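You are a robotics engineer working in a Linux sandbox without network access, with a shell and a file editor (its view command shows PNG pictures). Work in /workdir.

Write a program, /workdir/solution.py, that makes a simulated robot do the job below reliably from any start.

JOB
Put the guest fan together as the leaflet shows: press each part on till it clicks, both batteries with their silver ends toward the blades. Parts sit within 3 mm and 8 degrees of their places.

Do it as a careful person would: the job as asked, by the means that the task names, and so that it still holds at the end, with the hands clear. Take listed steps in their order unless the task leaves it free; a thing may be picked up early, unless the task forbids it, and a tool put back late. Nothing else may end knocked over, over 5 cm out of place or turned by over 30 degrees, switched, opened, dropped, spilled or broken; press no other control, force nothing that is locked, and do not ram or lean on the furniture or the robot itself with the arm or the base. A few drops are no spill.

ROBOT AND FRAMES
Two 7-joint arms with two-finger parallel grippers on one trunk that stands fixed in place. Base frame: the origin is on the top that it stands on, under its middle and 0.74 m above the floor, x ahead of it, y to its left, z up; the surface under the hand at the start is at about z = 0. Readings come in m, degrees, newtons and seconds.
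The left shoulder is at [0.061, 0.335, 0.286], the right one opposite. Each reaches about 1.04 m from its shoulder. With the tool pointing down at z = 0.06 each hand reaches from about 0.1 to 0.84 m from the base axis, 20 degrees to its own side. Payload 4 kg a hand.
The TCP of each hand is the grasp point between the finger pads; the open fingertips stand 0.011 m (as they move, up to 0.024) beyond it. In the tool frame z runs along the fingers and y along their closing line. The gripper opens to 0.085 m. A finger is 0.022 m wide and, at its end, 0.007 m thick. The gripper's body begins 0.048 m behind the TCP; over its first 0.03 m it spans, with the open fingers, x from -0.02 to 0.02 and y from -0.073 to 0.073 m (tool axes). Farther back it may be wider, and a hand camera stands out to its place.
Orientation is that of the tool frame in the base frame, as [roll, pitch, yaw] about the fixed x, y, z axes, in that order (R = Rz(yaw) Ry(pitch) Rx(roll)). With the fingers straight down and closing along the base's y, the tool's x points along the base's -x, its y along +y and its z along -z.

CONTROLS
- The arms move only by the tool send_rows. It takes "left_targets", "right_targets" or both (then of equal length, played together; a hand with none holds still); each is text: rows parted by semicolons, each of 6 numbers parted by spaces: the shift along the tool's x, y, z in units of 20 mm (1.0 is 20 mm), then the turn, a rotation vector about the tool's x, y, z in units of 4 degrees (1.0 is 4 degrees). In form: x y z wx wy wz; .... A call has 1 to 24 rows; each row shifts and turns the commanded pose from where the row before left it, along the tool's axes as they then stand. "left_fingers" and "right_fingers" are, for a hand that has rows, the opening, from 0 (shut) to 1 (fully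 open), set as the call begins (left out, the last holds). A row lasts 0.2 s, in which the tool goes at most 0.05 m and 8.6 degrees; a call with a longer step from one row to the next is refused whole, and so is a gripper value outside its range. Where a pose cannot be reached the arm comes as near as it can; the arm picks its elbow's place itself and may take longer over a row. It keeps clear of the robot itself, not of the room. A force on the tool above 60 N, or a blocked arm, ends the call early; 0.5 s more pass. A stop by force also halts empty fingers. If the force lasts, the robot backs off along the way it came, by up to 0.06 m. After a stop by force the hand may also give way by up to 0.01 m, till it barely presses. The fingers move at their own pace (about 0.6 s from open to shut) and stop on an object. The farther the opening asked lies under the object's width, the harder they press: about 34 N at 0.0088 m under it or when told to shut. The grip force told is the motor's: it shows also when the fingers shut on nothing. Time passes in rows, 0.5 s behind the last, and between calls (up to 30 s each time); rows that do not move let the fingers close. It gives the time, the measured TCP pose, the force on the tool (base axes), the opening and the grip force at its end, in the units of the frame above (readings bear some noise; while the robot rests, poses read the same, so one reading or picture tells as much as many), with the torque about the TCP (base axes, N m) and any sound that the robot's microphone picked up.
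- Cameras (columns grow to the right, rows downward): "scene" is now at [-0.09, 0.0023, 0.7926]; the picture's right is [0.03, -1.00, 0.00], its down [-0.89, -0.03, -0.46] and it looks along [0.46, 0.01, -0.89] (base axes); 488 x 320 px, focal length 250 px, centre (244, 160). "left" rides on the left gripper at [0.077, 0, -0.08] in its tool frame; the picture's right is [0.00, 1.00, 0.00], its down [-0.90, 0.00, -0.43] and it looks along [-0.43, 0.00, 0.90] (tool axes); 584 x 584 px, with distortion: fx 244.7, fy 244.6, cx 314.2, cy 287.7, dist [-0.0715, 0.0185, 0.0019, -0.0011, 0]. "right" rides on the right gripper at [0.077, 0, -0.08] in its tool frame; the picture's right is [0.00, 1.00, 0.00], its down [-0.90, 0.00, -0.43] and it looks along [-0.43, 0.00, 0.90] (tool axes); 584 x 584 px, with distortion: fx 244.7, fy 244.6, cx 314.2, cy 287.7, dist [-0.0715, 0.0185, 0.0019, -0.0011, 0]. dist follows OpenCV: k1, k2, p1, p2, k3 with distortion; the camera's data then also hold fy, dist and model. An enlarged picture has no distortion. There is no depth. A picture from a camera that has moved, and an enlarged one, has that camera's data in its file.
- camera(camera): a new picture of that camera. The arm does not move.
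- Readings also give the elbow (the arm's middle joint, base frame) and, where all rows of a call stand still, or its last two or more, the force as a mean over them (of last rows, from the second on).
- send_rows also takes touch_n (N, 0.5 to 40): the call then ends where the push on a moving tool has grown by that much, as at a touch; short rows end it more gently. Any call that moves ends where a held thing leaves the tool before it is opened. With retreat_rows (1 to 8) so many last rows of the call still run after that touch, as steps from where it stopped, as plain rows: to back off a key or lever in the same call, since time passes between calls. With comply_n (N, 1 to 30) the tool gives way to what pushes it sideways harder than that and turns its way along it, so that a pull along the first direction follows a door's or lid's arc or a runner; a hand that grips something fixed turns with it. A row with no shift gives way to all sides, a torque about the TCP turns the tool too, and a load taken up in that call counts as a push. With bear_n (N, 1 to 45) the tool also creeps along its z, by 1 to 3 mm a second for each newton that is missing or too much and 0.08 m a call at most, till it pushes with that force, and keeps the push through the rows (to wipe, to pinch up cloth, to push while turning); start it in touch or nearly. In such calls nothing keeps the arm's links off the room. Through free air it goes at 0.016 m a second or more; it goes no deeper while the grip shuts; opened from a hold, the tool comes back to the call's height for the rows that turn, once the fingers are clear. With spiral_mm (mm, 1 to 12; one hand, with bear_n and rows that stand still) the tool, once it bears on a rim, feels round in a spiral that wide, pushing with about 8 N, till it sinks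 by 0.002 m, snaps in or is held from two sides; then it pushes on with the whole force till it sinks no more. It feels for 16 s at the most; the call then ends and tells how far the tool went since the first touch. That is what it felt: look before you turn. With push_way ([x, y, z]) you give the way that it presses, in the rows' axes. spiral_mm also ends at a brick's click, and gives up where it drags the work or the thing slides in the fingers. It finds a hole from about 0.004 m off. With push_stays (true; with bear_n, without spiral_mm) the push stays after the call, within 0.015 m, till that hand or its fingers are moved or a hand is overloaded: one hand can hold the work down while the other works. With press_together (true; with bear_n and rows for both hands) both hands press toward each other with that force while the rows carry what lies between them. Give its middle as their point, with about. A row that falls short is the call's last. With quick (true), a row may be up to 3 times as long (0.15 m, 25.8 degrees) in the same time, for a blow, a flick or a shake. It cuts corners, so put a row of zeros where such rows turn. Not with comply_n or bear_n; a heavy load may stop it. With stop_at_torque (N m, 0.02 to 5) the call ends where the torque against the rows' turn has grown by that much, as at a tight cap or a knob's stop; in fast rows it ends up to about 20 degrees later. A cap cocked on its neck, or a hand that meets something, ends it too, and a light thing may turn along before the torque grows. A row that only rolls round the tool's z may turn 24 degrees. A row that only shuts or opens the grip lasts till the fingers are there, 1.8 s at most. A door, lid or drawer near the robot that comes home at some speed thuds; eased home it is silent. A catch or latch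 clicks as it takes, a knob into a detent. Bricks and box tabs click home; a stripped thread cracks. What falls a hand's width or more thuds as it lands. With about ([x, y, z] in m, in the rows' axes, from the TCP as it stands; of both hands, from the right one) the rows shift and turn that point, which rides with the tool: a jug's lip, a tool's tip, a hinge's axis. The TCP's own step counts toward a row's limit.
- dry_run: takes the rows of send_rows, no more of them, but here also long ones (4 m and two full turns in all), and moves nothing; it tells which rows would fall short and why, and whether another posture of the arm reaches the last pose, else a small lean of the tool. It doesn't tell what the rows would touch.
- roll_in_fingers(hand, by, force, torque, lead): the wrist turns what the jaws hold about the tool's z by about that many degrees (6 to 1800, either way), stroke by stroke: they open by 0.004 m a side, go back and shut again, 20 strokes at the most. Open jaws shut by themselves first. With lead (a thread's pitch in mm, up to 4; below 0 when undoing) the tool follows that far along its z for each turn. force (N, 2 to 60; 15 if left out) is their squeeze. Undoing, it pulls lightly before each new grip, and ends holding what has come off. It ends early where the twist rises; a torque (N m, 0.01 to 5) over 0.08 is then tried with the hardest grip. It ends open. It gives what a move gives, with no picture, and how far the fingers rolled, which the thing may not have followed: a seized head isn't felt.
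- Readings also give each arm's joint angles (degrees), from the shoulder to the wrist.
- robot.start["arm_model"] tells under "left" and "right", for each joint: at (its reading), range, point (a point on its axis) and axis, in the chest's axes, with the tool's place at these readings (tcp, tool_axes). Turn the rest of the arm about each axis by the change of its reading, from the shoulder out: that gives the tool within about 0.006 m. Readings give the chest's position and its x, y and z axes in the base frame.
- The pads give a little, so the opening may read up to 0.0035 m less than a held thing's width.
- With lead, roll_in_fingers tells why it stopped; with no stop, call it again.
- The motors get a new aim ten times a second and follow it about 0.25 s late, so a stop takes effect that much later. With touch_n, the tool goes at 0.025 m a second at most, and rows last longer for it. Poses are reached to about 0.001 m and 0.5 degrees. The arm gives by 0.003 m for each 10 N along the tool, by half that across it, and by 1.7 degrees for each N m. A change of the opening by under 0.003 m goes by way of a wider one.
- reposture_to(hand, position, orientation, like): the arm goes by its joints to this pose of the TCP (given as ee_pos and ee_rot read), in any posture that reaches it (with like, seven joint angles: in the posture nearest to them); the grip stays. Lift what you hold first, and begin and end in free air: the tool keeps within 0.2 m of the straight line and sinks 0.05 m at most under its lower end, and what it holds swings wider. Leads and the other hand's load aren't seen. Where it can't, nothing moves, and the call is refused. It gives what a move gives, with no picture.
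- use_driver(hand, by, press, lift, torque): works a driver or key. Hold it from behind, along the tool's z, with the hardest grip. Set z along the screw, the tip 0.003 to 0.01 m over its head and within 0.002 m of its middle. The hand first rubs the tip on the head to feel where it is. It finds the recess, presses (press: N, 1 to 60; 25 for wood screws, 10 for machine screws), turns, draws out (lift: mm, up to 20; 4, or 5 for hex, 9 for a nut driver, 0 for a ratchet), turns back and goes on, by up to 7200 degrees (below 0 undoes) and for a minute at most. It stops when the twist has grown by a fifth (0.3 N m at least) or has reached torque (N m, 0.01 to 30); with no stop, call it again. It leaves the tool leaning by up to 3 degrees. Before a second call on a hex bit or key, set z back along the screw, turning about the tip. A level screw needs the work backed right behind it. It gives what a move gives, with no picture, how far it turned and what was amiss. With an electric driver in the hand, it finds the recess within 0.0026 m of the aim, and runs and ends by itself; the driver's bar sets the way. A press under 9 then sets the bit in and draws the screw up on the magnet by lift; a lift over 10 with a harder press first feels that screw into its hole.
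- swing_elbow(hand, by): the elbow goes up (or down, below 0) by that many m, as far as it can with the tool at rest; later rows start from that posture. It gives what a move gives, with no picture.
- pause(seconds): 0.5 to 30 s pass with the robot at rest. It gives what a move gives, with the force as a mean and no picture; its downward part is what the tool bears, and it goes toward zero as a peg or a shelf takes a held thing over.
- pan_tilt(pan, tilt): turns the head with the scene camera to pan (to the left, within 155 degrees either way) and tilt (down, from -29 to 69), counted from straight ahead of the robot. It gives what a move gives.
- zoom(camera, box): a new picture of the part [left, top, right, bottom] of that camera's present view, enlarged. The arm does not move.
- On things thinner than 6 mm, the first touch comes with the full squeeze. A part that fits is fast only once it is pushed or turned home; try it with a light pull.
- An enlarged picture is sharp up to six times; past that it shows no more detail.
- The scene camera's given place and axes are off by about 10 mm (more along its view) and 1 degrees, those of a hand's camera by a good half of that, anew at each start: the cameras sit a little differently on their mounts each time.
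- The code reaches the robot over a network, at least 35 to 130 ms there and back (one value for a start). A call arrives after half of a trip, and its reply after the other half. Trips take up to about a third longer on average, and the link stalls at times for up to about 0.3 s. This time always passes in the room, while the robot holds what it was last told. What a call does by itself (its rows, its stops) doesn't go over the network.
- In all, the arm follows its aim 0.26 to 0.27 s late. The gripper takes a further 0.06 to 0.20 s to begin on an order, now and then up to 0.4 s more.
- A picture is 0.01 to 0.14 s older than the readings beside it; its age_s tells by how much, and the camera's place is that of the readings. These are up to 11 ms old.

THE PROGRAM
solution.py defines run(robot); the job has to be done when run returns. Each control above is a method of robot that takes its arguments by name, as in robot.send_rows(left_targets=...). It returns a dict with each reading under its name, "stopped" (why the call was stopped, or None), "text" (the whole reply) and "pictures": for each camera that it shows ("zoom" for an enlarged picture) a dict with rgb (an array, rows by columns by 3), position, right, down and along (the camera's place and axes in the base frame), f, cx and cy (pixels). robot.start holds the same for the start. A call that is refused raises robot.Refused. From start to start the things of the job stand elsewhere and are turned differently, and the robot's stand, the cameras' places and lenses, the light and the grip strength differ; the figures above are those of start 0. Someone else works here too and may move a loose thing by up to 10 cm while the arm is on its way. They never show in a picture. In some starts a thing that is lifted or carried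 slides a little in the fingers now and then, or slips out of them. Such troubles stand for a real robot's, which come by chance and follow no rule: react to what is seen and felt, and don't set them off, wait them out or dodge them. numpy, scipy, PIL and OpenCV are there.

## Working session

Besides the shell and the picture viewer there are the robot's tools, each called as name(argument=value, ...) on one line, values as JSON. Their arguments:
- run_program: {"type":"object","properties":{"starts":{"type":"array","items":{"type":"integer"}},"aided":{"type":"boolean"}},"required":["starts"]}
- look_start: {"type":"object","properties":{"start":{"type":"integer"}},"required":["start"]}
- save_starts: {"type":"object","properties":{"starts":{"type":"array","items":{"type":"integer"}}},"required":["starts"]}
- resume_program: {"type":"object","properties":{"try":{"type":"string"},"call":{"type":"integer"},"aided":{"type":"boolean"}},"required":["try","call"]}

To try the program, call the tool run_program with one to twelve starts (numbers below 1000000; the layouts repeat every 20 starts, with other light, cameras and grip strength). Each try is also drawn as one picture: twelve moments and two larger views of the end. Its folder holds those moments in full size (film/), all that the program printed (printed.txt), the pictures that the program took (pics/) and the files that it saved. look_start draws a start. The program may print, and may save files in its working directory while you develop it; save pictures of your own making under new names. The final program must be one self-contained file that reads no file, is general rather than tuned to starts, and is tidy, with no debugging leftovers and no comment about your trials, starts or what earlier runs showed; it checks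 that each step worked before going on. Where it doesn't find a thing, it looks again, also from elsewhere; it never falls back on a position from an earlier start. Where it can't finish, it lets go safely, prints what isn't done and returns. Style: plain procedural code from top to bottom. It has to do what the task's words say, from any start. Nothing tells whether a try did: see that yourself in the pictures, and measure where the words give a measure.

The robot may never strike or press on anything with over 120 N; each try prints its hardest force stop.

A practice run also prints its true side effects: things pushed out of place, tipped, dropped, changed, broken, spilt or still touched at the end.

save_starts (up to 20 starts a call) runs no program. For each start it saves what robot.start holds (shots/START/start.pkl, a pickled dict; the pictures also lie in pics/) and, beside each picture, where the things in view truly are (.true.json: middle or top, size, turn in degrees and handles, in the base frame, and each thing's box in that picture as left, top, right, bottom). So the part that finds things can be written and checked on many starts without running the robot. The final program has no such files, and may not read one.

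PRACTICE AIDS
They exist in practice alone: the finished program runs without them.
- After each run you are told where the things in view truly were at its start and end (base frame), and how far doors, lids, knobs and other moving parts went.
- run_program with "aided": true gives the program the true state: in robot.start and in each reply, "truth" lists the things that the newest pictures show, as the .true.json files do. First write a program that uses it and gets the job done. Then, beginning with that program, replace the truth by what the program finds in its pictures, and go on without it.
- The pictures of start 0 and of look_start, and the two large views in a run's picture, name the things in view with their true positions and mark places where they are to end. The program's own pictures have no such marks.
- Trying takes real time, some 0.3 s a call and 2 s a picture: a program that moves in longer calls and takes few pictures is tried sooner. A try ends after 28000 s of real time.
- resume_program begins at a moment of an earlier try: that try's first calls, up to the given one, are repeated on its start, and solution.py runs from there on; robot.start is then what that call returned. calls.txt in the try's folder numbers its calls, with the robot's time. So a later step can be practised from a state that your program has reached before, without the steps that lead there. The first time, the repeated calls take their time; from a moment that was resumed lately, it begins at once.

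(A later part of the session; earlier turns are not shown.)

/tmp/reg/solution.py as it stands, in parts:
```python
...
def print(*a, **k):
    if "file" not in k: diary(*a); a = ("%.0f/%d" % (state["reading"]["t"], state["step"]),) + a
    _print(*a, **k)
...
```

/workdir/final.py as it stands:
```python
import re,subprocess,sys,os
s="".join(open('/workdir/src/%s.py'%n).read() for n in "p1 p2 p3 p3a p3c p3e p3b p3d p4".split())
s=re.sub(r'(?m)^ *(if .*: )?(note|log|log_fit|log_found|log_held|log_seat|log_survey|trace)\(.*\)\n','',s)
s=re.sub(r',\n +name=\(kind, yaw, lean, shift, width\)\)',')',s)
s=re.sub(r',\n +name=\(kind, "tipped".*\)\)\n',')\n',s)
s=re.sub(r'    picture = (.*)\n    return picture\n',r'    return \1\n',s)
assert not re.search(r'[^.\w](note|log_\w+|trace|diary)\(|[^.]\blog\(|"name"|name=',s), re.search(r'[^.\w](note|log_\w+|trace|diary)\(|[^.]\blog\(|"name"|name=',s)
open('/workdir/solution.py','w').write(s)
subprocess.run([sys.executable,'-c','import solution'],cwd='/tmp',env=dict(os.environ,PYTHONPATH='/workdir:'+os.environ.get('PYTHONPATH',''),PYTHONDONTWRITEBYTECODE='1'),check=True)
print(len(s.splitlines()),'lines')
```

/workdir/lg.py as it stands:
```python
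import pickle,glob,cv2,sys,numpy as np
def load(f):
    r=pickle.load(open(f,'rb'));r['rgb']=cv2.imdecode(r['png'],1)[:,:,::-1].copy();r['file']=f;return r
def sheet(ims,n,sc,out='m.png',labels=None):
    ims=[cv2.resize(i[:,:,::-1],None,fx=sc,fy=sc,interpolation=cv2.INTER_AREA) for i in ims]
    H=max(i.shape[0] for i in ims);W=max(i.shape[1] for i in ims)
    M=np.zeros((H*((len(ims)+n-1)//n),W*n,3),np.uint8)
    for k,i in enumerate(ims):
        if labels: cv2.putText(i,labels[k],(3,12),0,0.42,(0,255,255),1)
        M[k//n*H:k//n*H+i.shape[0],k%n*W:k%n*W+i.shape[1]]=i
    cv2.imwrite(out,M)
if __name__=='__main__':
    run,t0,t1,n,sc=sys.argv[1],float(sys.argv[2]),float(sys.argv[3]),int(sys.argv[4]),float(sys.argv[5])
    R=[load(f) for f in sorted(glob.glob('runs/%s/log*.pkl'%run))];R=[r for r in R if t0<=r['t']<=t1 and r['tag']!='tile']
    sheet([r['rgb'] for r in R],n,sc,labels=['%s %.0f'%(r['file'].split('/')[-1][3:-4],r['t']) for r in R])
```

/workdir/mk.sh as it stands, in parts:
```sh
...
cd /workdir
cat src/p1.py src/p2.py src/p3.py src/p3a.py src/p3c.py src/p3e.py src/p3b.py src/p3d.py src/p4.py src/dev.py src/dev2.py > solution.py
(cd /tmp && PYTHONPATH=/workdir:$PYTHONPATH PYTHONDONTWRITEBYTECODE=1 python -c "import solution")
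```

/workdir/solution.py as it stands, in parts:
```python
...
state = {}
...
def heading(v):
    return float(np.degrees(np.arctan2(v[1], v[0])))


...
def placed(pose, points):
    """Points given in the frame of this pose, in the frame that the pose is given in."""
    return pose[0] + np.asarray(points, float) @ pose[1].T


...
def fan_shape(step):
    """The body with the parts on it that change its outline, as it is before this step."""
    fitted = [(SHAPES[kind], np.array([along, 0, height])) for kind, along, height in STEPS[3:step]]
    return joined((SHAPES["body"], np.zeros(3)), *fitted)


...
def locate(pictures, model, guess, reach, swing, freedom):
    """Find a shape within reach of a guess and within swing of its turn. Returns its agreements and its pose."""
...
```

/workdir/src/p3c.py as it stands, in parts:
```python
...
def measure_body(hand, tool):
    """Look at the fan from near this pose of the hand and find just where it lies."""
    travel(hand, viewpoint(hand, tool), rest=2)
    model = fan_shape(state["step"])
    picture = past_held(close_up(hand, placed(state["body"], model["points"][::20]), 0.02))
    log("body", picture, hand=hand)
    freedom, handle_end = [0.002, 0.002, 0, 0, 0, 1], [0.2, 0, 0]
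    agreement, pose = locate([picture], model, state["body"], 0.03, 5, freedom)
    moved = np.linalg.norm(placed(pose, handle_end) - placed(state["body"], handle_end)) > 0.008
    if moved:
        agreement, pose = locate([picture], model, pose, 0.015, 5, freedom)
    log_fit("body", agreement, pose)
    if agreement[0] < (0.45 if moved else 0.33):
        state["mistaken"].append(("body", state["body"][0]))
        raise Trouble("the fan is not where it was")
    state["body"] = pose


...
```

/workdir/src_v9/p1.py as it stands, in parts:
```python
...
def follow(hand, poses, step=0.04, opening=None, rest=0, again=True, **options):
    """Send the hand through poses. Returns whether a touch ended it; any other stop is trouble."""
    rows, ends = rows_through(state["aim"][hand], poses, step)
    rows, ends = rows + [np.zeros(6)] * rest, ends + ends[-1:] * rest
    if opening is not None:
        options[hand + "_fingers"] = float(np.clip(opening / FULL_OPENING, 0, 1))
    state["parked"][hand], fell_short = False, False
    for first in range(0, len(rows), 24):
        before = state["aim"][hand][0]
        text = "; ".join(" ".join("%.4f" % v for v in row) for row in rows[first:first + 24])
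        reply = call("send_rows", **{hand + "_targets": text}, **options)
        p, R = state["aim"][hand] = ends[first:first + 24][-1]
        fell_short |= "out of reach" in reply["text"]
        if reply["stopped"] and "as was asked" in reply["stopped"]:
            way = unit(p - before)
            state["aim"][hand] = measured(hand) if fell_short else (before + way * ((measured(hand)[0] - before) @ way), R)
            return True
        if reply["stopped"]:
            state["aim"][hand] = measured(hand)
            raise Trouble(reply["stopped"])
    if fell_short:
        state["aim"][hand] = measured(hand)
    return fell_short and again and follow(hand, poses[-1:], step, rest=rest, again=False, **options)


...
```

```bash
cd /workdir && python - <<'E'
def rep(f,a,b):
    s=open(f).read();assert s.count(a)==1,(f,a);open(f,'w').write(s.replace(a,b))
rep('src/p3c.py','''        agreement, pose = locate([picture], model, pose, 0.015, 5, freedom)
''','''        agreement, pose = max((agreement, pose), locate([picture], model, pose, 0.015, 5, freedom), key=lambda fit: fit[0])
''')
E
python final.py && cp solution.py final_v5.py && python - <<'E'
import glob,numpy as np
from lg import load,sheet
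from final_v5 import *
for d in ['runs/041_start170','runs/073_start161','runs/073_start201']:
    for f in sorted(glob.glob(d+'/log*_body.pkl')):
        r=load(f);model=fan_shape(r['step']);freedom,e=[0.002,0.002,0,0,0,1],[0.2,0,0]
        a,p=locate([r],model,r['body'],0.03,5,freedom)
        print(f,r['step'],bool(r.get('held')),np.round(a,2),round(heading(r['body'][1][:,0]),1),round(heading(p[1][:,0]),1),(1e3*(placed(p,e)-placed(r['body'],e))).round(1),[t['yaw'] for t in r['truth'] if t['name']=='fan body'])
E
```

```text
2060 lines
runs/041_start170/log021_body.pkl 0 False [0.85] -165.3 -165.3 [13.8  4.3  0. ] [-165.0]
runs/041_start170/log038_body.pkl 0 True [0.29] -165.3 -170.7 [12.6 33.2  0. ] [-174.0]
runs/041_start170/log040_body.pkl 0 False [0.87] -173.5 -173.7 [14.   4.8  0. ] [-174.0]
runs/041_start170/log047_body.pkl 0 True [0.86] -173.7 -173.9 [0.1 0.3 0. ] [-174.0]
runs/041_start170/log054_body.pkl 1 False [0.86] -173.9 -174.1 [15.6  4.8  0. ] [-174.0]
runs/041_start170/log061_body.pkl 1 True [0.87] -174.1 -174.0 [ 0.2 -0.5  0. ] [-174.0]
runs/041_start170/log067_body.pkl 2 True [0.88] -174.0 -173.9 [ 0.2  0.2 -0. ] [-174.0]
runs/041_start170/log073_body.pkl 3 True [0.87] -173.9 -171.1 [ 1.  -9.9  0. ] [-174.0]
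runs/041_start170/log080_body.pkl 4 False [0.84] -174.0 -174.2 [14.1  4.7 -0. ] [-174.0]
runs/041_start170/log087_body.pkl 4 True [0.76] -174.2 -174.2 [ 0.6 -0.1 -0. ] [-174.0]
runs/041_start170/log093_body.pkl 5 True [0.75] -174.2 -174.2 [ 1.2 -0.3  0. ] [-174.0]
runs/041_start170/log096_body.pkl 5 False [0.78] -174.3 -174.3 [14.   4.2  0. ] [-174.0]
runs/041_start170/log108_body.pkl 5 True [0.75] -174.3 -174.1 [ 0.2 -1.5  0. ] [-174.0]
runs/041_start170/log114_body.pkl 6 True [0.73] -174.1 -174.0 [2.  0.1 0. ] [-174.0]
runs/041_start170/log120_body.pkl 7 True [0.83] -174.0 -174.1 [ 0.7  0.5 -0. ] [-174.0]
runs/041_start170/log123_body.pkl 7 False [0.81] -174.1 -173.8 [ 0.1 -1.1  0. ] [-174.0]
runs/073_start161/log020_body.pkl 0 False [0.75] -1.5 -1.6 [ 9.7 -8.9 -0. ] [-2.0]
runs/073_start161/log027_body.pkl 0 True [0.73] -1.6 -1.7 [-0.  -0.4  0. ] [-2.0]
runs/073_start161/log034_body.pkl 1 True [0.77] -1.7 -1.9 [-1.2  0.4 -0. ] [-2.0]
runs/073_start161/log041_body.pkl 2 True [0.73] -1.9 -1.8 [-0.   0.6 -0. ] [-2.0]
runs/073_start161/log048_body.pkl 3 True [0.78] -1.8 -1.7 [0.1 0.3 0. ] [-2.0]
runs/073_start161/log055_body.pkl 4 True [0.81] -1.7 -1.7 [ 0.1 -0.4  0. ] [-2.0]
runs/073_start161/log062_body.pkl 5 True [0.7] -1.7 -1.8 [-0.6  0.3 -0. ] [-2.0]
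runs/073_start161/log070_body.pkl 6 False [0.73] -1.7 -1.7 [ 9.5 -9.3  0. ] [-2.0]
runs/073_start161/log077_body.pkl 6 True [0.73] -1.7 -1.7 [-0.3  0.3  0. ] [-2.0]
runs/073_start161/log085_body.pkl 7 False [0.73] -1.6 -1.5 [ 9.3 -8.4  0. ] [-1.0]
runs/073_start161/log092_body.pkl 7 True [0.76] -1.5 -1.7 [ 0.4 -0.   0. ] [-1.0]
runs/073_start161/log097_body.pkl 7 False [0.71] -1.8 -1.7 [ 0.2 -0.5  0. ] [-1.0]
runs/073_start201/log020_body.pkl 0 True [0.71] -1.6 -1.7 [-0.2 -0.4  0. ] [-2.0]
runs/073_start201/log027_body.pkl 1 True [0.74] -1.8 -1.5 [-1.8  1.1  0. ] [-1.0]
runs/073_start201/log034_body.pkl 2 True [0.72] -1.4 -1.6 [-0.4  0.2 -0. ] [-2.0]
runs/073_start201/log041_body.pkl 3 True [0.77] -1.6 -2.3 [-0.8 -0.6 -0. ] [-2.0]
runs/073_start201/log048_body.pkl 4 True [0.81] -2.3 -2.3 [-0.4  1.5  0. ] [-2.0]
runs/073_start201/log055_body.pkl 5 True [0.7] -2.4 -2.3 [-2.   1.1  0. ] [-2.0]
runs/073_start201/log062_body.pkl 6 True [0.67] -2.2 -2.3 [-1.1  0.   0. ] [-2.0]
runs/073_start201/log071_body.pkl 7 True [0.84] -2.3 -2.2 [0.3 0.8 0. ] [-2.0]
runs/073_start201/log076_body.pkl 7 False [0.72] -2.2 -2.4 [ 0.1 -0.7  0. ] [-2.0]
```

```bash
cd /workdir && python - <<'E'
def rep(f,a,b):
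    s=open(f).read();assert s.count(a)==1,(f,a);open(f,'w').write(s.replace(a,b))
rep('src/p3c.py','''    moved = np.linalg.norm(placed(pose, handle_end) - placed(state["body"], handle_end)) > 0.008
    if moved:
''','''    if np.linalg.norm(placed(pose, handle_end) - placed(state["body"], handle_end)) > 0.008:
''')
rep('src/p3c.py','(0.45 if moved else 0.33)','0.36')
E
python final.py && cp solution.py final_v5.py && diff final_v4.py solution.py
```

```text
2059 lines
1002,1003c1002
<     picture = close_up(hand, placed(pose, SHAPES[kind]["points"][::7]), margin)
<     return picture
---
>     return close_up(hand, placed(pose, SHAPES[kind]["points"][::7]), margin)
1085,1086c1084,1088
<     agreement, pose = locate([picture], model, state["body"], 0.03, 5, [0.002, 0.002, 0, 0, 0, 1])
<     if agreement[0] < 0.33:
---
>     freedom, handle_end = [0.002, 0.002, 0, 0, 0, 1], [0.2, 0, 0]
>     agreement, pose = locate([picture], model, state["body"], 0.03, 5, freedom)
>     if np.linalg.norm(placed(pose, handle_end) - placed(state["body"], handle_end)) > 0.008:
>         agreement, pose = max((agreement, pose), locate([picture], model, pose, 0.015, 5, freedom), key=lambda fit: fit[0])
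>     if agreement[0] < 0.36:
1120a1123,1126
>     if kind == "cover":
>         # A cover that has slid down looks much like a tilted one, so each depth is tried.
>         starts += [held_model_pose(tool)] + [(placed(expected, [along, 0, -depth]), expected[1])
>                                              for along in (-0.0015, 0, 0.0015) for depth in np.arange(-0.001, 0.008, 0.0015)]
1370,1371c1376
<     picture = from_above(tiles, (xs[0] - 0.02, xs[-1] + 0.02), (ys[0] - 0.02, ys[-1] + 0.02))
<     return picture
---
>     return from_above(tiles, (xs[0] - 0.02, xs[-1] + 0.02), (ys[0] - 0.02, ys[-1] + 0.02))
1529c1534
<     height = max(tallest_under(pose, points) for pose in poses) + 0.007
---
>     height = max(tallest_under(pose, points) for pose in poses) + 0.009 + 0.08 * PARTS[held["kind"]]["plan"][0]
```

run_program(starts=[291,292,293,294,295,296,297,298,299,300])

```text
start 291: the program ran to its end; ended at 664 s after 465 calls; force stops 0; side effects: none; picture: runs/074_start291/film.png
truly, at the start (base frame, m): fan body middle [0.329, 0.083, 0.013], turned 179.0 degrees; fan motor middle [0.526, 0.184, 0.015], turned -133.0 degrees; five-blade rotor middle [0.303, 0.432, 0.016], turned -90.0 degrees; rotor cap middle [0.197, 0.353, 0.006], turned 26.0 degrees; fan guard middle [0.449, 0.439, 0.021], turned 56.0 degrees; blue battery middle [0.502, -0.031, 0.007], turned 11.0 degrees; blue battery middle [0.285, -0.264, 0.012], turned -58.0 degrees; battery cover middle [0.283, -0.144, 0.014], turned 115.0 degrees; switch cap middle [0.19, -0.081, 0.006], turned -43.0 degrees; fan head tray middle [0.371, 0.395, 0.006], turned -90.0 degrees; fan handle tray middle [0.347, -0.188, 0.006], turned -87.0 degrees; guest fan leaflet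 middle [0.663, 0.171, 0.133], turned -91.0 degrees
truly, at the end (base frame, m): fan body middle [0.323, 0.081, 0.013], turned 178.0 degrees; fan motor middle [0.395, 0.079, 0.019], turned -165.0 degrees; five-blade rotor middle [0.397, 0.077, 0.032], turned -54.0 degrees; rotor cap middle [0.395, 0.079, 0.044], turned 56.0 degrees; fan guard middle [0.395, 0.079, 0.037], turned 99.0 degrees; blue battery middle [0.289, 0.082, 0.02], turned 178.0 degrees; battery cover middle [0.261, 0.083, 0.021], turned 178.0 degrees; switch cap middle [0.331, 0.081, 0.018], turned 131.0 degrees
Trying again: the rotor is no longer where it was
The fan is put together.

start 292: the program ran to its end; ended at 721 s after 449 calls; force stops 0; side effects: none; picture: runs/074_start292/film.png
truly, at the start (base frame, m): fan body middle [0.196, 0.035, 0.013], turned 5.0 degrees; fan motor middle [0.197, 0.21, 0.02], turned 64.0 degrees; five-blade rotor middle [0.252, 0.293, 0.016], turned -91.0 degrees; rotor cap middle [0.285, 0.122, 0.006], turned -71.0 degrees; fan guard middle [0.38, 0.273, 0.021], turned -16.0 degrees; blue battery middle [0.342, -0.325, 0.012], turned -159.0 degrees; blue battery middle [0.332, -0.235, 0.012], turned 7.0 degrees; battery cover middle [0.186, -0.328, 0.012], turned 89.0 degrees; switch cap middle [0.275, -0.261, 0.011], turned -170.0 degrees; guest fan leaflet middle [0.581, -0.087, 0.133], turned -89.0 degrees; fan head tray middle [0.319, 0.254, 0.006], turned -91.0 degrees; fan handle tray middle [0.32, -0.318, 0.006], turned -88.0 degrees
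truly, at the end (base frame, m): fan body middle [0.2, 0.034, 0.013], turned 4.0 degrees; fan motor middle [0.128, 0.029, 0.019], turned 68.0 degrees; five-blade rotor middle [0.13, 0.027, 0.032], turned -48.0 degrees; rotor cap middle [0.128, 0.029, 0.044], turned 38.0 degrees; fan guard middle [0.128, 0.029, 0.037], turned 78.0 degrees; blue battery middle [0.234, 0.037, 0.02], turned 5.0 degrees; battery cover middle [0.262, 0.039, 0.021], turned -175.0 degrees
The fan is put together.

start 293: the program ran to its end; ended at 583 s after 387 calls; force stops 0; side effects: none; picture: runs/074_start293/film.png
truly, at the start (base frame, m): fan body middle [0.29, -0.011, 0.013], turned -82.0 degrees; fan motor middle [0.186, 0.108, 0.015], turned 176.0 degrees; five-blade rotor middle [0.216, 0.373, 0.016], turned 42.0 degrees; fan guard middle [0.356, 0.343, 0.021], turned 12.0 degrees; blue battery middle [0.413, -0.091, 0.007], turned -24.0 degrees; blue battery middle [0.194, -0.291, 0.012], turned 100.0 degrees; battery cover middle [0.34, -0.338, 0.014], turned 88.0 degrees; switch cap middle [0.192, -0.057, 0.006], turned 179.0 degrees; guest fan leaflet middle [0.606, 0.076, 0.133], turned -94.0 degrees; fan head tray middle [0.302, 0.314, 0.006], turned -90.0 degrees; fan handle tray middle [0.31, -0.31, 0.006], turned -84.0 degrees
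truly, at the end (base frame, m): fan body middle [0.29, -0.012, 0.013], turned -83.0 degrees; fan motor middle [0.281, 0.06, 0.019], turned -102.0 degrees; five-blade rotor middle [0.284, 0.059, 0.032], turned -22.0 degrees; fan guard middle [0.281, 0.06, 0.037], turned -41.0 degrees; blue battery middle [0.294, -0.045, 0.02], turned -83.0 degrees; battery cover middle [0.297, -0.073, 0.021], turned 97.0 degrees; switch cap middle [0.289, -0.003, 0.018], turned -128.0 degrees
The fan is put together.

start 294: the program ran to its end; ended at 646 s after 432 calls; force stops 0; side effects: none; picture: runs/074_start294/film.png
truly, at the start (base frame, m): fan body middle [0.385, -0.005, 0.013], turned -52.0 degrees; fan motor middle [0.365, 0.355, 0.02], turned -70.0 degrees; five-blade rotor middle [0.278, 0.309, 0.016], turned -83.0 degrees; rotor cap middle [0.221, 0.012, 0.006], turned 65.0 degrees; fan guard middle [0.401, 0.245, 0.021], turned 95.0 degrees; blue battery middle [0.228, -0.299, 0.012], turned 17.0 degrees; blue battery middle [0.201, -0.049, 0.007], turned -136.0 degrees; battery cover middle [0.368, -0.415, 0.014], turned 124.0 degrees; switch cap middle [0.393, -0.301, 0.011], turned -35.0 degrees; guest fan leaflet middle [0.652, -0.02, 0.133], turned -94.0 degrees; fan head tray middle [0.35, 0.28, 0.006], turned -83.0 degrees; fan handle tray middle [0.331, -0.342, 0.006], turned -111.0 degrees
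truly, at the end (base frame, m): fan body middle [0.388, -0.009, 0.013], turned -52.0 degrees; fan motor middle [0.344, 0.048, 0.019], turned -122.0 degrees; five-blade rotor middle [0.343, 0.045, 0.032], turned -106.0 degrees; rotor cap middle [0.343, 0.048, 0.045], turned 57.0 degrees; fan guard middle [0.344, 0.048, 0.037], turned 92.0 degrees; blue battery middle [0.409, -0.035, 0.019], turned -52.0 degrees; battery cover middle [0.427, -0.057, 0.021], turned 128.0 degrees; switch cap middle [0.383, -0.002, 0.018], turned 156.0 degrees
Trying again: the rotor is no longer where it was
The fan is put together.

start 295: the program ran to its end; ended at 1330 s after 797 calls; force stops 0; side effects: none; picture: runs/074_start295/film.png
truly, at the start (base frame, m): fan body middle [0.251, 0.058, 0.013], turned -80.0 degrees; fan motor middle [0.282, 0.266, 0.02], turned 172.0 degrees; five-blade rotor middle [0.249, 0.373, 0.016], turned -89.0 degrees; rotor cap middle [0.276, 0.309, 0.011], turned 86.0 degrees; fan guard middle [0.392, 0.293, 0.021], turned 26.0 degrees; blue battery middle [0.25, -0.238, 0.012], turned -8.0 degrees; blue battery middle [0.137, -0.191, 0.007], turned 77.0 degrees; battery cover middle [0.395, -0.237, 0.014], turned 136.0 degrees; switch cap middle [0.167, -0.32, 0.006], turned -83.0 degrees; fan head tray middle [0.318, 0.337, 0.006], turned -89.0 degrees; guest fan leaflet middle [0.615, 0.046, 0.133], turned -91.0 degrees; fan handle tray middle [0.321, -0.225, 0.006], turned -90.0 degrees
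truly, at the end (base frame, m): fan body middle [0.251, 0.062, 0.013], turned -80.0 degrees; fan motor middle [0.239, 0.133, 0.019], turned -88.0 degrees; five-blade rotor middle [0.24, 0.131, 0.032], turned -58.0 degrees; rotor cap middle [0.239, 0.133, 0.045], turned 171.0 degrees; fan guard middle [0.239, 0.133, 0.037], turned 66.0 degrees; blue battery middle [0.257, 0.029, 0.02], turned -80.0 degrees; blue battery middle [0.266, -0.028, 0.02], turned -81.0 degrees; battery cover middle [0.261, 0.001, 0.021], turned -80.0 degrees; switch cap middle [0.167, -0.32, 0.006], turned -83.0 degrees
Trying again: the left hand does not get over the switch cap
Trying again: the left hand does not get over the switch cap
Trying again: the left hand does not get over the switch cap
Trying again: the left hand does not get over the switch cap
Trying again: a finger came down on something beside the switch cap
Trying again: the left hand does not get over the switch cap
Trying again: the left hand does not get over the switch cap
Trying again: a finger came down on something beside the switch cap
Trying again: the left hand does not get over the switch cap
Trying again: the left hand does not get over the switch cap
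Trying again: the left hand does not get over the switch cap
Trying again: the left hand does not get over the switch cap
Trying again: the left hand does not get over the switch cap
Trying again: the left hand does not get over the switch cap
Trying again: the left hand does not get over the switch cap
Not fitted: switch cap

start 296: the program ran to its end; ended at 646 s after 439 calls; force stops 0; side effects: none; picture: runs/074_start296/film.png
truly, at the start (base frame, m): fan body middle [0.334, 0.065, 0.013], turned -95.0 degrees; fan motor middle [0.214, 0.171, 0.015], turned -100.0 degrees; five-blade rotor middle [0.274, 0.295, 0.016], turned 96.0 degrees; rotor cap middle [0.435, 0.109, 0.006], turned 178.0 degrees; fan guard middle [0.415, 0.322, 0.021], turned 11.0 degrees; blue battery middle [0.504, -0.006, 0.007], turned -47.0 degrees; blue battery middle [0.229, -0.087, 0.007], turned 9.0 degrees; battery cover middle [0.402, -0.214, 0.014], turned -87.0 degrees; guest fan leaflet middle [0.655, 0.07, 0.133], turned -86.0 degrees; fan head tray middle [0.339, 0.342, 0.006], turned -87.0 degrees; fan handle tray middle [0.334, -0.237, 0.006], turned -87.0 degrees
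truly, at the end (base frame, m): fan body middle [0.27, 0.066, 0.013], turned -110.0 degrees; fan motor middle [0.294, 0.134, 0.019], turned -138.0 degrees; five-blade rotor middle [0.291, 0.135, 0.032], turned 158.0 degrees; rotor cap middle [0.294, 0.134, 0.044], turned -97.0 degrees; fan guard middle [0.294, 0.134, 0.037], turned -38.0 degrees; blue battery middle [0.259, 0.034, 0.02], turned -110.0 degrees; battery cover middle [0.249, 0.007, 0.021], turned -110.0 degrees; switch cap middle [0.273, 0.074, 0.018], turned -139.0 degrees
Trying again: the left hand does not see the marks on the fan
The fan is put together.

start 297: the program ran to its end; ended at 593 s after 403 calls; force stops 0; side effects: none; picture: runs/074_start297/film.png
truly, at the start (base frame, m): fan body middle [0.324, 0.049, 0.013], turned -88.0 degrees; fan motor middle [0.121, 0.099, 0.015], turned 146.0 degrees; five-blade rotor middle [0.252, 0.334, 0.016], turned -44.0 degrees; rotor cap middle [0.178, 0.181, 0.006], turned -60.0 degrees; fan guard middle [0.39, 0.356, 0.021], turned -94.0 degrees; blue battery middle [0.421, -0.235, 0.012], turned 54.0 degrees; blue battery middle [0.146, -0.195, 0.007], turned -9.0 degrees; battery cover middle [0.126, -0.057, 0.009], turned -145.0 degrees; switch cap middle [0.385, -0.347, 0.011], turned -138.0 degrees; guest fan leaflet middle [0.59, -0.005, 0.133], turned -91.0 degrees; fan head tray middle [0.325, 0.35, 0.006], turned -94.0 degrees; fan handle tray middle [0.329, -0.242, 0.006], turned -90.0 degrees
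truly, at the end (base frame, m): fan body middle [0.324, 0.052, 0.013], turned -87.0 degrees; five-blade rotor middle [0.323, 0.124, 0.032], turned -8.0 degrees; fan guard middle [0.32, 0.124, 0.037], turned -137.0 degrees; battery cover middle [0.328, -0.01, 0.021], turned -87.0 degrees
The fan is put together.

start 298: the program ran to its end; ended at 578 s after 399 calls; force stops 0; side effects: none; picture: runs/074_start298/film.png
truly, at the start (base frame, m): fan body middle [0.356, 0.031, 0.013], turned -89.0 degrees; fan motor middle [0.459, 0.227, 0.02], turned 80.0 degrees; five-blade rotor middle [0.217, 0.09, 0.011], turned 82.0 degrees; rotor cap middle [0.22, 0.178, 0.006], turned 20.0 degrees; fan guard middle [0.439, 0.347, 0.021], turned 9.0 degrees; blue battery middle [0.252, -0.036, 0.007], turned -30.0 degrees; blue battery middle [0.433, -0.208, 0.012], turned -99.0 degrees; battery cover middle [0.394, -0.335, 0.014], turned -58.0 degrees; switch cap middle [0.275, -0.396, 0.011], turned 91.0 degrees; fan head tray middle [0.376, 0.298, 0.006], turned -91.0 degrees; fan handle tray middle [0.332, -0.288, 0.006], turned -84.0 degrees; guest fan leaflet middle [0.659, 0.016, 0.133], turned -91.0 degrees
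truly, at the end (base frame, m): fan body middle [0.355, 0.028, 0.013], turned -89.0 degrees; fan motor middle [0.354, 0.1, 0.019], turned 172.0 degrees; five-blade rotor middle [0.351, 0.101, 0.032], turned 165.0 degrees; rotor cap middle [0.354, 0.1, 0.044], turned 111.0 degrees; fan guard middle [0.354, 0.1, 0.037], turned -35.0 degrees; blue battery middle [0.356, -0.006, 0.02], turned -89.0 degrees; blue battery middle [0.358, -0.063, 0.02], turned -89.0 degrees; battery cover middle [0.357, -0.034, 0.021], turned 91.0 degrees
The fan is put together.

start 299: the program ran to its end; ended at 540 s after 384 calls; force stops 0; side effects: none; picture: runs/074_start299/film.png
truly, at the start (base frame, m): fan body middle [0.358, -0.04, 0.013], turned -90.0 degrees; fan motor middle [0.355, 0.147, 0.02], turned -14.0 degrees; five-blade rotor middle [0.263, 0.276, 0.016], turned 162.0 degrees; rotor cap middle [0.231, -0.043, 0.006], turned 11.0 degrees; fan guard middle [0.412, 0.251, 0.021], turned -91.0 degrees; blue battery middle [0.456, -0.017, 0.007], turned 177.0 degrees; blue battery middle [0.255, -0.117, 0.007], turned -138.0 degrees; battery cover middle [0.464, -0.36, 0.014], turned 64.0 degrees; switch cap middle [0.39, -0.317, 0.011], turned 88.0 degrees; fan head tray middle [0.347, 0.242, 0.006], turned -91.0 degrees; fan handle tray middle [0.377, -0.322, 0.006], turned -93.0 degrees; guest fan leaflet middle [0.637, 0.092, 0.133], turned -90.0 degrees
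truly, at the end (base frame, m): fan body middle [0.356, -0.032, 0.013], turned -90.0 degrees; fan motor middle [0.356, 0.04, 0.019], turned -14.0 degrees; five-blade rotor middle [0.355, 0.037, 0.032], turned -111.0 degrees; rotor cap middle [0.356, 0.04, 0.044], turned 101.0 degrees; fan guard middle [0.356, 0.04, 0.037], turned -15.0 degrees; blue battery middle [0.356, -0.066, 0.02], turned -90.0 degrees; blue battery middle [0.356, -0.123, 0.019], turned -89.0 degrees; battery cover middle [0.356, -0.094, 0.021], turned 90.0 degrees; switch cap middle [0.356, -0.024, 0.018], turned -116.0 degrees
The fan is put together.

start 300: the program ran to its end; ended at 558 s after 374 calls; force stops 0; side effects: none; picture: runs/074_start300/film.png
truly, at the start (base frame, m): fan body middle [0.274, 0.043, 0.013], turned -12.0 degrees; fan motor middle [0.2, 0.162, 0.015], turned -36.0 degrees; five-blade rotor middle [0.301, 0.343, 0.016], turned -105.0 degrees; rotor cap middle [0.451, 0.094, 0.006], turned 92.0 degrees; fan guard middle [0.436, 0.305, 0.021], turned -90.0 degrees; blue battery middle [0.36, -0.285, 0.012], turned -111.0 degrees; blue battery middle [0.466, -0.041, 0.007], turned -99.0 degrees; battery cover middle [0.31, -0.097, 0.009], turned -30.0 degrees; switch cap middle [0.46, -0.112, 0.006], turned 24.0 degrees; guest fan leaflet middle [0.626, -0.012, 0.133], turned -91.0 degrees; fan head tray middle [0.371, 0.295, 0.006], turned -90.0 degrees; fan handle tray middle [0.335, -0.306, 0.006], turned -92.0 degrees
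truly, at the end (base frame, m): fan body middle [0.266, 0.045, 0.013], turned -11.0 degrees; fan motor middle [0.194, 0.059, 0.019], turned -47.0 degrees; five-blade rotor middle [0.195, 0.056, 0.032], turned -79.0 degrees; rotor cap middle [0.194, 0.059, 0.044], turned 66.0 degrees; fan guard middle [0.194, 0.059, 0.037], turned -159.0 degrees; blue battery middle [0.298, 0.038, 0.02], turned -11.0 degrees; battery cover middle [0.326, 0.033, 0.021], turned -12.0 degrees; switch cap middle [0.257, 0.046, 0.018], turned 123.0 degrees
The fan is put together.
```

```bash
cd /workdir; sed -n 138,208p solution.py; ls -d runs/*_start{15,35,55,75,95,115,135,155,175,195,215,235,255,275,295} 2>/dev/null; for d in runs/073_start155 runs/062_start235 runs/056_start215 runs/043_start155; do echo == $d; awk '$2==7' $d/diary.txt | cut -c1-330 | head -14; done; grep -n "note(" src/p4.py
```

```text
def tool_axes(yaw, lean=0.0):
    """Fingers down, the camera looking towards yaw, the wrist leaning that way by lean."""
    return turn("z", yaw) @ np.diag([-1.0, 1.0, -1.0]) @ turn("y", lean)


def tool_yaw(R):
    return heading(R[:, 1]) - 90.0


def fingertip(width):
    """How far the fingertips stand beyond the TCP at this opening."""
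    return float(np.interp(width, [0, 0.015, 0.026, 0.038, 0.051, 0.065, 0.085],
                           [0.0238, 0.0242, 0.0238, 0.0229, 0.0208, 0.0176, 0.011]))


def wrist_from_shoulder(hand, pose):
    return pose[0] - HAND_LENGTH * pose[1][:, 2] - SHOULDER[hand]


def wrist_twist(hand, pose):
    """About the last joint's angle: 0 with the camera on the side away from the shoulder."""
    return wrap(tool_yaw(pose[1]) + 180.0 - heading(wrist_from_shoulder(hand, pose)))


def upright_posture(hand, pose):
    """Rough joint angles for this pose with the elbow on top."""
    w = wrist_from_shoulder(hand, pose)
    span = min(np.linalg.norm(w), UPPER_ARM + FOREARM - 0.001)
    bend = np.arccos(max(-1.0, (span ** 2 - UPPER_ARM ** 2 - FOREARM ** 2) / (2 * UPPER_ARM * FOREARM)))
    lift = np.arccos(w[2] / np.linalg.norm(w)) - np.arctan2(FOREARM * np.sin(bend), UPPER_ARM + FOREARM * np.cos(bend))
    wrist = (turn("z", heading(w)) @ turn("y", np.degrees(lift + bend))).T @ pose[1]
    rolls = [-heading(w), heading(wrist[:, 2]), heading(wrist[2] * [1, -1, 0])]
    first, fifth, last = (SIDE[hand] * wrap(roll) for roll in rolls)
    return [first, float(np.degrees(lift)), 0.0, float(np.degrees(bend)), fifth, tilt_of((w, wrist)), last]


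def leaflet_gap(pose):
    """How far the hand is from the leaflet, whose pose is that of its lower edge, with x into it."""
    if state["leaflet"] is None:
        return 1.0
    x, y, z = placed(chain(inverse(state["leaflet"]), pose), HAND_BALLS[:, :3]).T
    before = z * np.sin(np.radians(LEAFLET_LEAN)) - x * np.cos(np.radians(LEAFLET_LEAN))
    return float((np.maximum(before, np.maximum(abs(y) - LEAFLET_HALF_WIDTH, z - LEAFLET_TOP)) - HAND_BALLS[:, 3]).min())


def post_gap(pose):
    x, y, z = placed(pose, HAND_BALLS[:, :3]).T
    return float(min((np.maximum(np.hypot(x - px, y - py) - radius, z - top) - HAND_BALLS[:, 3]).min()
                     for px, py, radius, top in POSTS))


def side_gap(points):
    """How far these points keep within the sides of the table, beyond which there may be a wall."""
    return TABLE_HALF_WIDTH - abs(points[..., 1] - state["table_middle"])


def strain(hand, pose):
    """How awkward this pose is for the hand: 0 for an easy one, over 10 for one that it cannot take."""
    span = np.linalg.norm(wrist_from_shoulder(hand, pose))
    twist, (*_, forearm_roll, wrist_bend, wrist_roll) = abs(wrist_twist(hand, pose)), upright_posture(hand, pose)
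    excesses = [(0.31 - span) / 0.011, (span - 0.67) / 0.015, (twist - 70) / 60, (twist - 125) / 12,
                (abs(forearm_roll) - 25) / 30, (wrist_bend - 105) / 3, (abs(wrist_roll) - 135) / 12,
                (0.035 - leaflet_gap(pose)) / 0.009, (0.045 - post_gap(pose)) / 0.008,
                (HAND_BALLS[:, 3] - side_gap(placed(pose, HAND_BALLS[:, :3]))).max() / 0.008]
    return sum(max(0.0, excess) ** 2 for excess in excesses)


def working_strain(hand, pose):
    """The strain of coming down to this pose from above."""
    return max(strain(hand, pose), strain(hand, raised(pose, 0.065)))

runs/023_start75
runs/031_start135
runs/040_start155
runs/043_start155
runs/047_start155
runs/051_start155
runs/052_start155
runs/053_start155
runs/056_start215
runs/062_start235
runs/063_start235
runs/064_start235
runs/065_start235
runs/067_start235
runs/069_start275
runs/073_start155
runs/074_start295
== runs/073_start155
615 7 plan switch cap 4.3 left (0, -15, -0.0042, 0.014) 180 stopover
621 7 fit switch cap [0.71] [ 167.6 -320.1   -0. ] yaw0.4 tilt0.0 T[-0.6  0.1  0. ] yaw-83 tilt0
623 7 fit switch cap [0.65 0.62] [ 167.2 -320.2    0. ] yaw0.4 tilt0.0 T[-0.2  0.2 -0. ] yaw-83 tilt0
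632 7 held switch cap 0.64 [ 0.2  0.4  0.  -0.3] T[ 0.9  0.7 -0.1] yaw-84 tilt0 w14.2
656 7 fit fallen switch cap [0.75] [280.1 -59.9  -0.4] yaw-27.2 tilt0.4 
656 7 plan switch cap 4.3 right (0, -8, -0.0042, 0.014) 195 
677 7 fit switch cap [0.87] [280.2 -60.3  -0. ] yaw-27.2 tilt0.0 T[0.8 0.3 0. ] yaw-176 tilt0
679 7 fit switch cap [0.86 0.64] [280.2 -60.3  -0.1] yaw-27.2 tilt0.0 T[0.8 0.3 0.1] yaw-176 tilt0
684 7 held switch cap 0.74 [1.1 0.3 0.  0.2] T[1.4 0.1 0.2] yaw-176 tilt0 w14.2
694 7 fit body [0.76] [196.3 102.2   0. ] yaw-91.1 tilt0.0 T[ 0.7  1.  -0. ] yaw0 tilt0
694 7 held switch cap 0.83 [ 1.   0.   0.1 -0.4] T[1.1 1.  0.3] yaw-176 tilt1 w14.2
694 7 skim 46 [107.  74.  64.]
702 7 seat 0.69 [0.1 0.3] yaw-0.0 T[ 0.7  1.  -0. ] yaw0 tilt0 T[ 0.6  0.6 -0. ] yaw0 tilt0
702 7 held switch cap 0.77 [ 1.2  0.1 -0.2 -0.2] T[ 1.4  0.2 -0.2] yaw-176 tilt1 w14.2
== runs/062_start235
480 7 plan switch cap 9.0 left (0, -15, -0.0042, 0.014) 180 stopover
485 7 fit switch cap [0.82] [ 167.7 -320.8   -0. ] yaw0.5 tilt0.0 T[0.3 0.8 0. ] yaw-84 tilt0
487 7 fit switch cap [0.81 0.6 ] [ 167.7 -320.8   -0.1] yaw0.5 tilt0.0 T[0.3 0.8 0.1] yaw-84 tilt0
492 7 held switch cap 0.59 [ 0.  -0.6  0.  -0.3] T[ 0.1 -0.7 -0.4] yaw-83 tilt0 w13.9
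515 7 fit fallen switch cap [0.85] [ 219.4 -180.1    4.9] yaw-20.6 tilt0.5 
515 7 plan switch cap 4.3 left (0, 8, 0.006, 0.014) 75 
522 7 fit switch cap [0.93] [ 219.4 -180.     5. ] yaw-20.6 tilt0.0 T[0.6 0.  0. ] yaw-152 tilt0
524 7 fit switch cap [0.89 0.69] [ 219.4 -180.     5. ] yaw-20.6 tilt0.0 T[ 0.6 -0.  -0. ] yaw-152 tilt0
528 7 held switch cap 0.70 [-0.1 -0.4 -0.1  0.2] T[ 0.1 -1.  -0.4] yaw-152 tilt0 w14.3
535 7 fit body [0.74] [239.3 124.8   0. ] yaw-81.3 tilt0.0 T[ 0.1 -0.6 -0. ] yaw0 tilt0
535 7 held switch cap 0.64 [ 0.3 -0.4 -0.  -0.4] T[ 0.5 -0.4 -0.2] yaw-150 tilt0 w13.8
535 7 skim 44 [ 65. -45.  64.]
541 7 seat 0.71 [ 0.4 -0.6] yaw0.1 T[ 0.1 -0.6 -0. ] yaw0 tilt0 T[-0.2  0.1 -0. ] yaw0 tilt0
541 7 held switch cap 0.60 [ 0.4 -0.4 -0.1 -0.5] T[-0.1 -1.5 -0.1] yaw-150 tilt0 w13.8
== runs/056_start215
1028 7 plan switch cap 3.4 left (0, -8, -0.0042, 0.014) 180 stopover
1048 7 fit switch cap [0.78] [ 167.7 -319.8   -0. ] yaw1.9 tilt0.0 T[ 0.3 -0.2  0. ] yaw-85 tilt0
1050 7 fit switch cap [0.73 0.56] [ 167.7 -319.7   -0. ] yaw1.9 tilt0.0 T[ 0.3 -0.3  0. ] yaw-85 tilt0
1058 7 held switch cap 0.60 [-0.7  1.4  0.1 -0.1] T[-0.9  0.7  0.1] yaw-85 tilt1 w14.2
1082 7 fit fallen switch cap [0.88] [ 361.7 -140.3    4.6] yaw-48.9 tilt0.2 
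1082 7 plan switch cap 4.3 right (0, -8, -0.0042, 0.014) 195 
1101 7 fit switch cap [0.9] [ 361.4 -140.7    5. ] yaw-48.9 tilt0.0 T[ 0.6 -0.3  0. ] yaw-155 tilt0
1103 7 fit switch cap [0.89 0.81] [ 361.4 -140.6    5. ] yaw-48.9 tilt0.0 T[ 0.6 -0.4  0. ] yaw-155 tilt0
1109 7 held switch cap 0.76 [ 0.3  0.4  0.2 -1. ] T[ 1.3  0.6 -0.2] yaw-155 tilt0 w13.7
1119 7 fit body [0.76] [233.8 132.4   0. ] yaw-79.1 tilt0.0 T[ 1.3  0.1 -0. ] yaw0 tilt0
1119 7 held switch cap 0.70 [ 0.3  0.4  0.1 -0.3] T[ 0.   1.1 -0.3] yaw-155 tilt1 w13.7
1119 7 skim 44 [109.  75.  64.]
1126 7 seat 0.70 [0.1 0.1] yaw0.1 T[ 1.3  0.1 -0. ] yaw0 tilt0 T[ 1.2  0.2 -0. ] yaw-0 tilt0
1126 7 held switch cap 0.71 [ 0.5  0.5 -0.1  0.1] T[ 0.   0.7 -0.4] yaw-156 tilt0 w13.7
== runs/043_start155
371:    note("skim", round(low * 1e3), (placed(inverse(state["body"]), held_pose(hand)[0]) * 1e3).round())
444:                note("set", kind, round((held_pose(hand)[0][2] - seat[0][2]) * 1e3, 1), reading(hand, "wrist_force"))
491:    note("poke", hand, touch[1][:, 2].round(2))
532:    if cost > 4 or stopover: note("plan", kind, round(cost, 1), hand, grip and grip["name"][1:], spin, "stopover" * bool(stopover))
```

View /workdir/runs/074_start295/film.png

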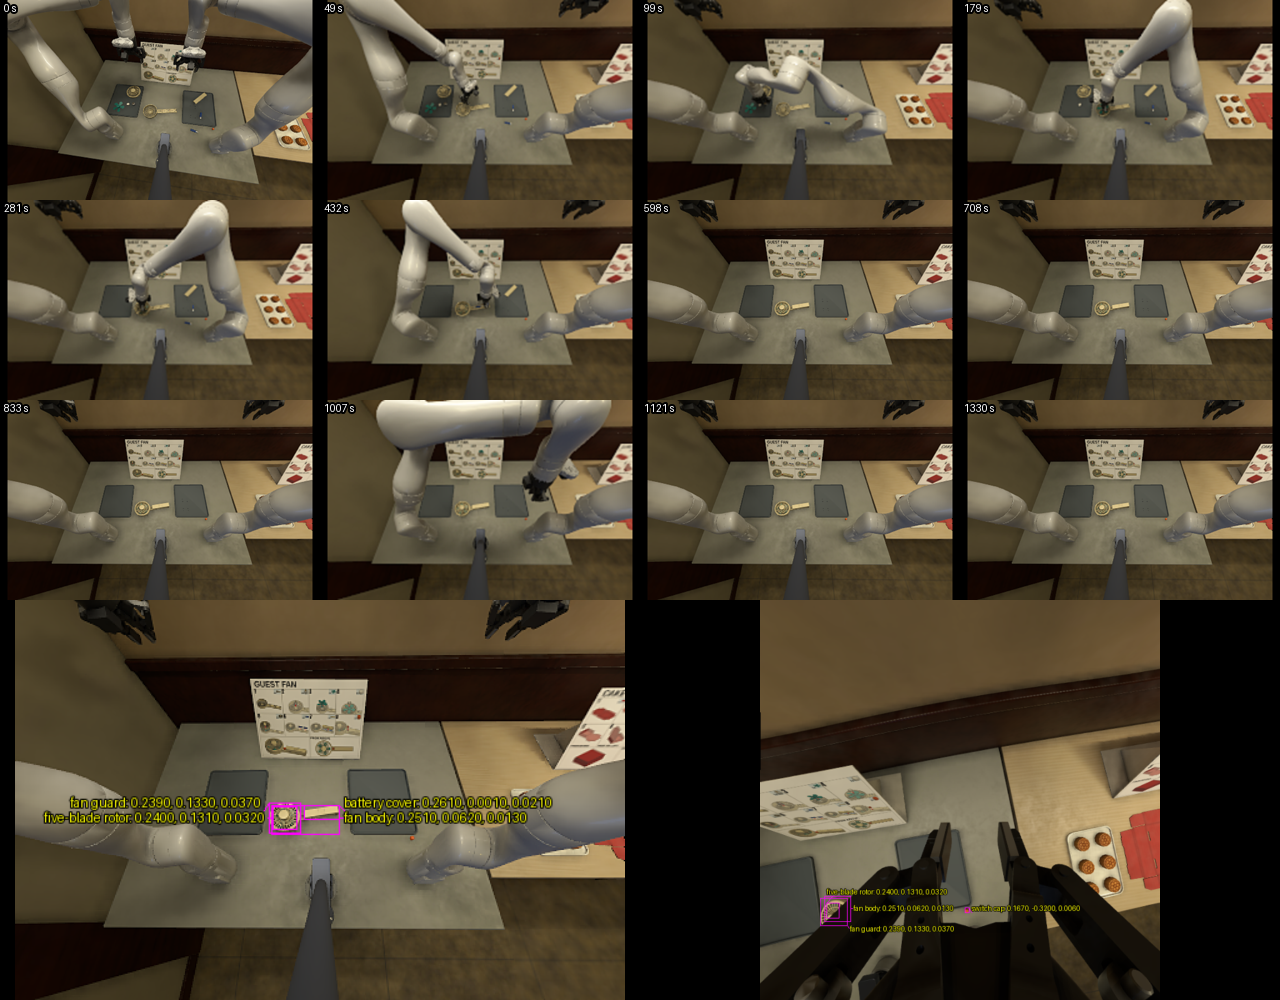

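```bash
cd /workdir && awk '$2>490 && $2<860 {printf "%s:%d:%s ", $1,$2,$4}' runs/074_start295/calls.txt | sed 's/send_rows/r/g;s/zoom/z/g' | fold -w 200
```

```text
342:490:r 343:492:r 344:494:r 345:494:z 346:494:z 347:495:r 348:496:r 349:497:r 350:498:r 351:499:r 352:499:r 353:500:r 354:501:r 355:502:r 356:503:r 357:504:r 358:508:r 359:509:r 360:511:r 361:513:r 
362:514:r 363:516:r 364:519:r 365:522:reposture_to 366:525:r 367:529:r 368:532:r 369:533:r 370:534:r 371:535:r 372:536:r 373:539:r 374:542:reposture_to 375:544:pan_tilt 376:544:camera 377:544:z 378:54
4:z 379:544:z 380:544:z 381:544:z 382:544:z 383:544:z 384:545:z 385:545:z 386:545:z 387:545:z 388:545:z 389:560:r 390:564:r 391:564:z 392:571:r 393:574:r 394:577:reposture_to 395:580:r 396:584:r 397:5
86:r 398:587:r 399:587:r 400:588:r 401:589:r 402:590:r 403:592:r 404:596:reposture_to 405:597:pan_tilt 406:598:camera 407:598:z 408:598:z 409:598:z 410:598:z 411:598:z 412:598:z 413:598:z 414:598:z 41
5:598:z 416:599:z 417:599:z 418:599:z 419:613:r 420:618:r 421:618:z 422:626:r 423:628:r 424:631:reposture_to 425:635:r 426:639:r 427:641:r 428:641:r 429:642:r 430:643:r 431:644:r 432:647:r 433:651:rep
osture_to 434:652:pan_tilt 435:652:camera 436:652:z 437:652:z 438:652:z 439:652:z 440:652:z 441:653:z 442:653:z 443:653:z 444:653:z 445:653:z 446:653:z 447:653:z 448:669:r 449:673:r 450:673:z 451:681:
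r 452:683:r 453:686:reposture_to 454:689:r 455:693:r 456:695:r 457:696:r 458:697:r 459:698:r 460:698:r 461:700:r 462:703:r 463:706:reposture_to 464:708:pan_tilt 465:708:camera 466:708:z 467:708:z 468:
708:z 469:708:z 470:708:z 471:708:z 472:708:z 473:708:z 474:709:z 475:709:z 476:709:z 477:709:z 478:721:r 479:726:r 480:726:z 481:734:r 482:736:r 483:739:reposture_to 484:742:r 485:746:r 486:753:r 487
:755:r 488:755:z 489:757:r 490:757:z 491:758:r 492:760:r 493:761:r 494:763:r 495:765:r 496:767:r 497:769:r 498:772:r 499:778:reposture_to 500:779:pan_tilt 501:779:camera 502:779:z 503:779:z 504:779:z 
505:779:z 506:779:z 507:780:z 508:780:z 509:780:z 510:780:z 511:780:z 512:780:z 513:780:z 514:795:r 515:799:r 516:800:z 517:807:r 518:809:r 519:812:reposture_to 520:815:r 521:819:r 522:821:r 523:822:r
 524:823:r 525:824:r 526:825:r 527:827:r 528:831:reposture_to 529:833:pan_tilt 530:833:camera 531:833:z 532:833:z 533:833:z 534:833:z 535:833:z 536:833:z 537:833:z 538:834:z 539:834:z 540:834:z 541:83
4:z 542:834:z 543:849:r 544:854:r 545:854:z 
```

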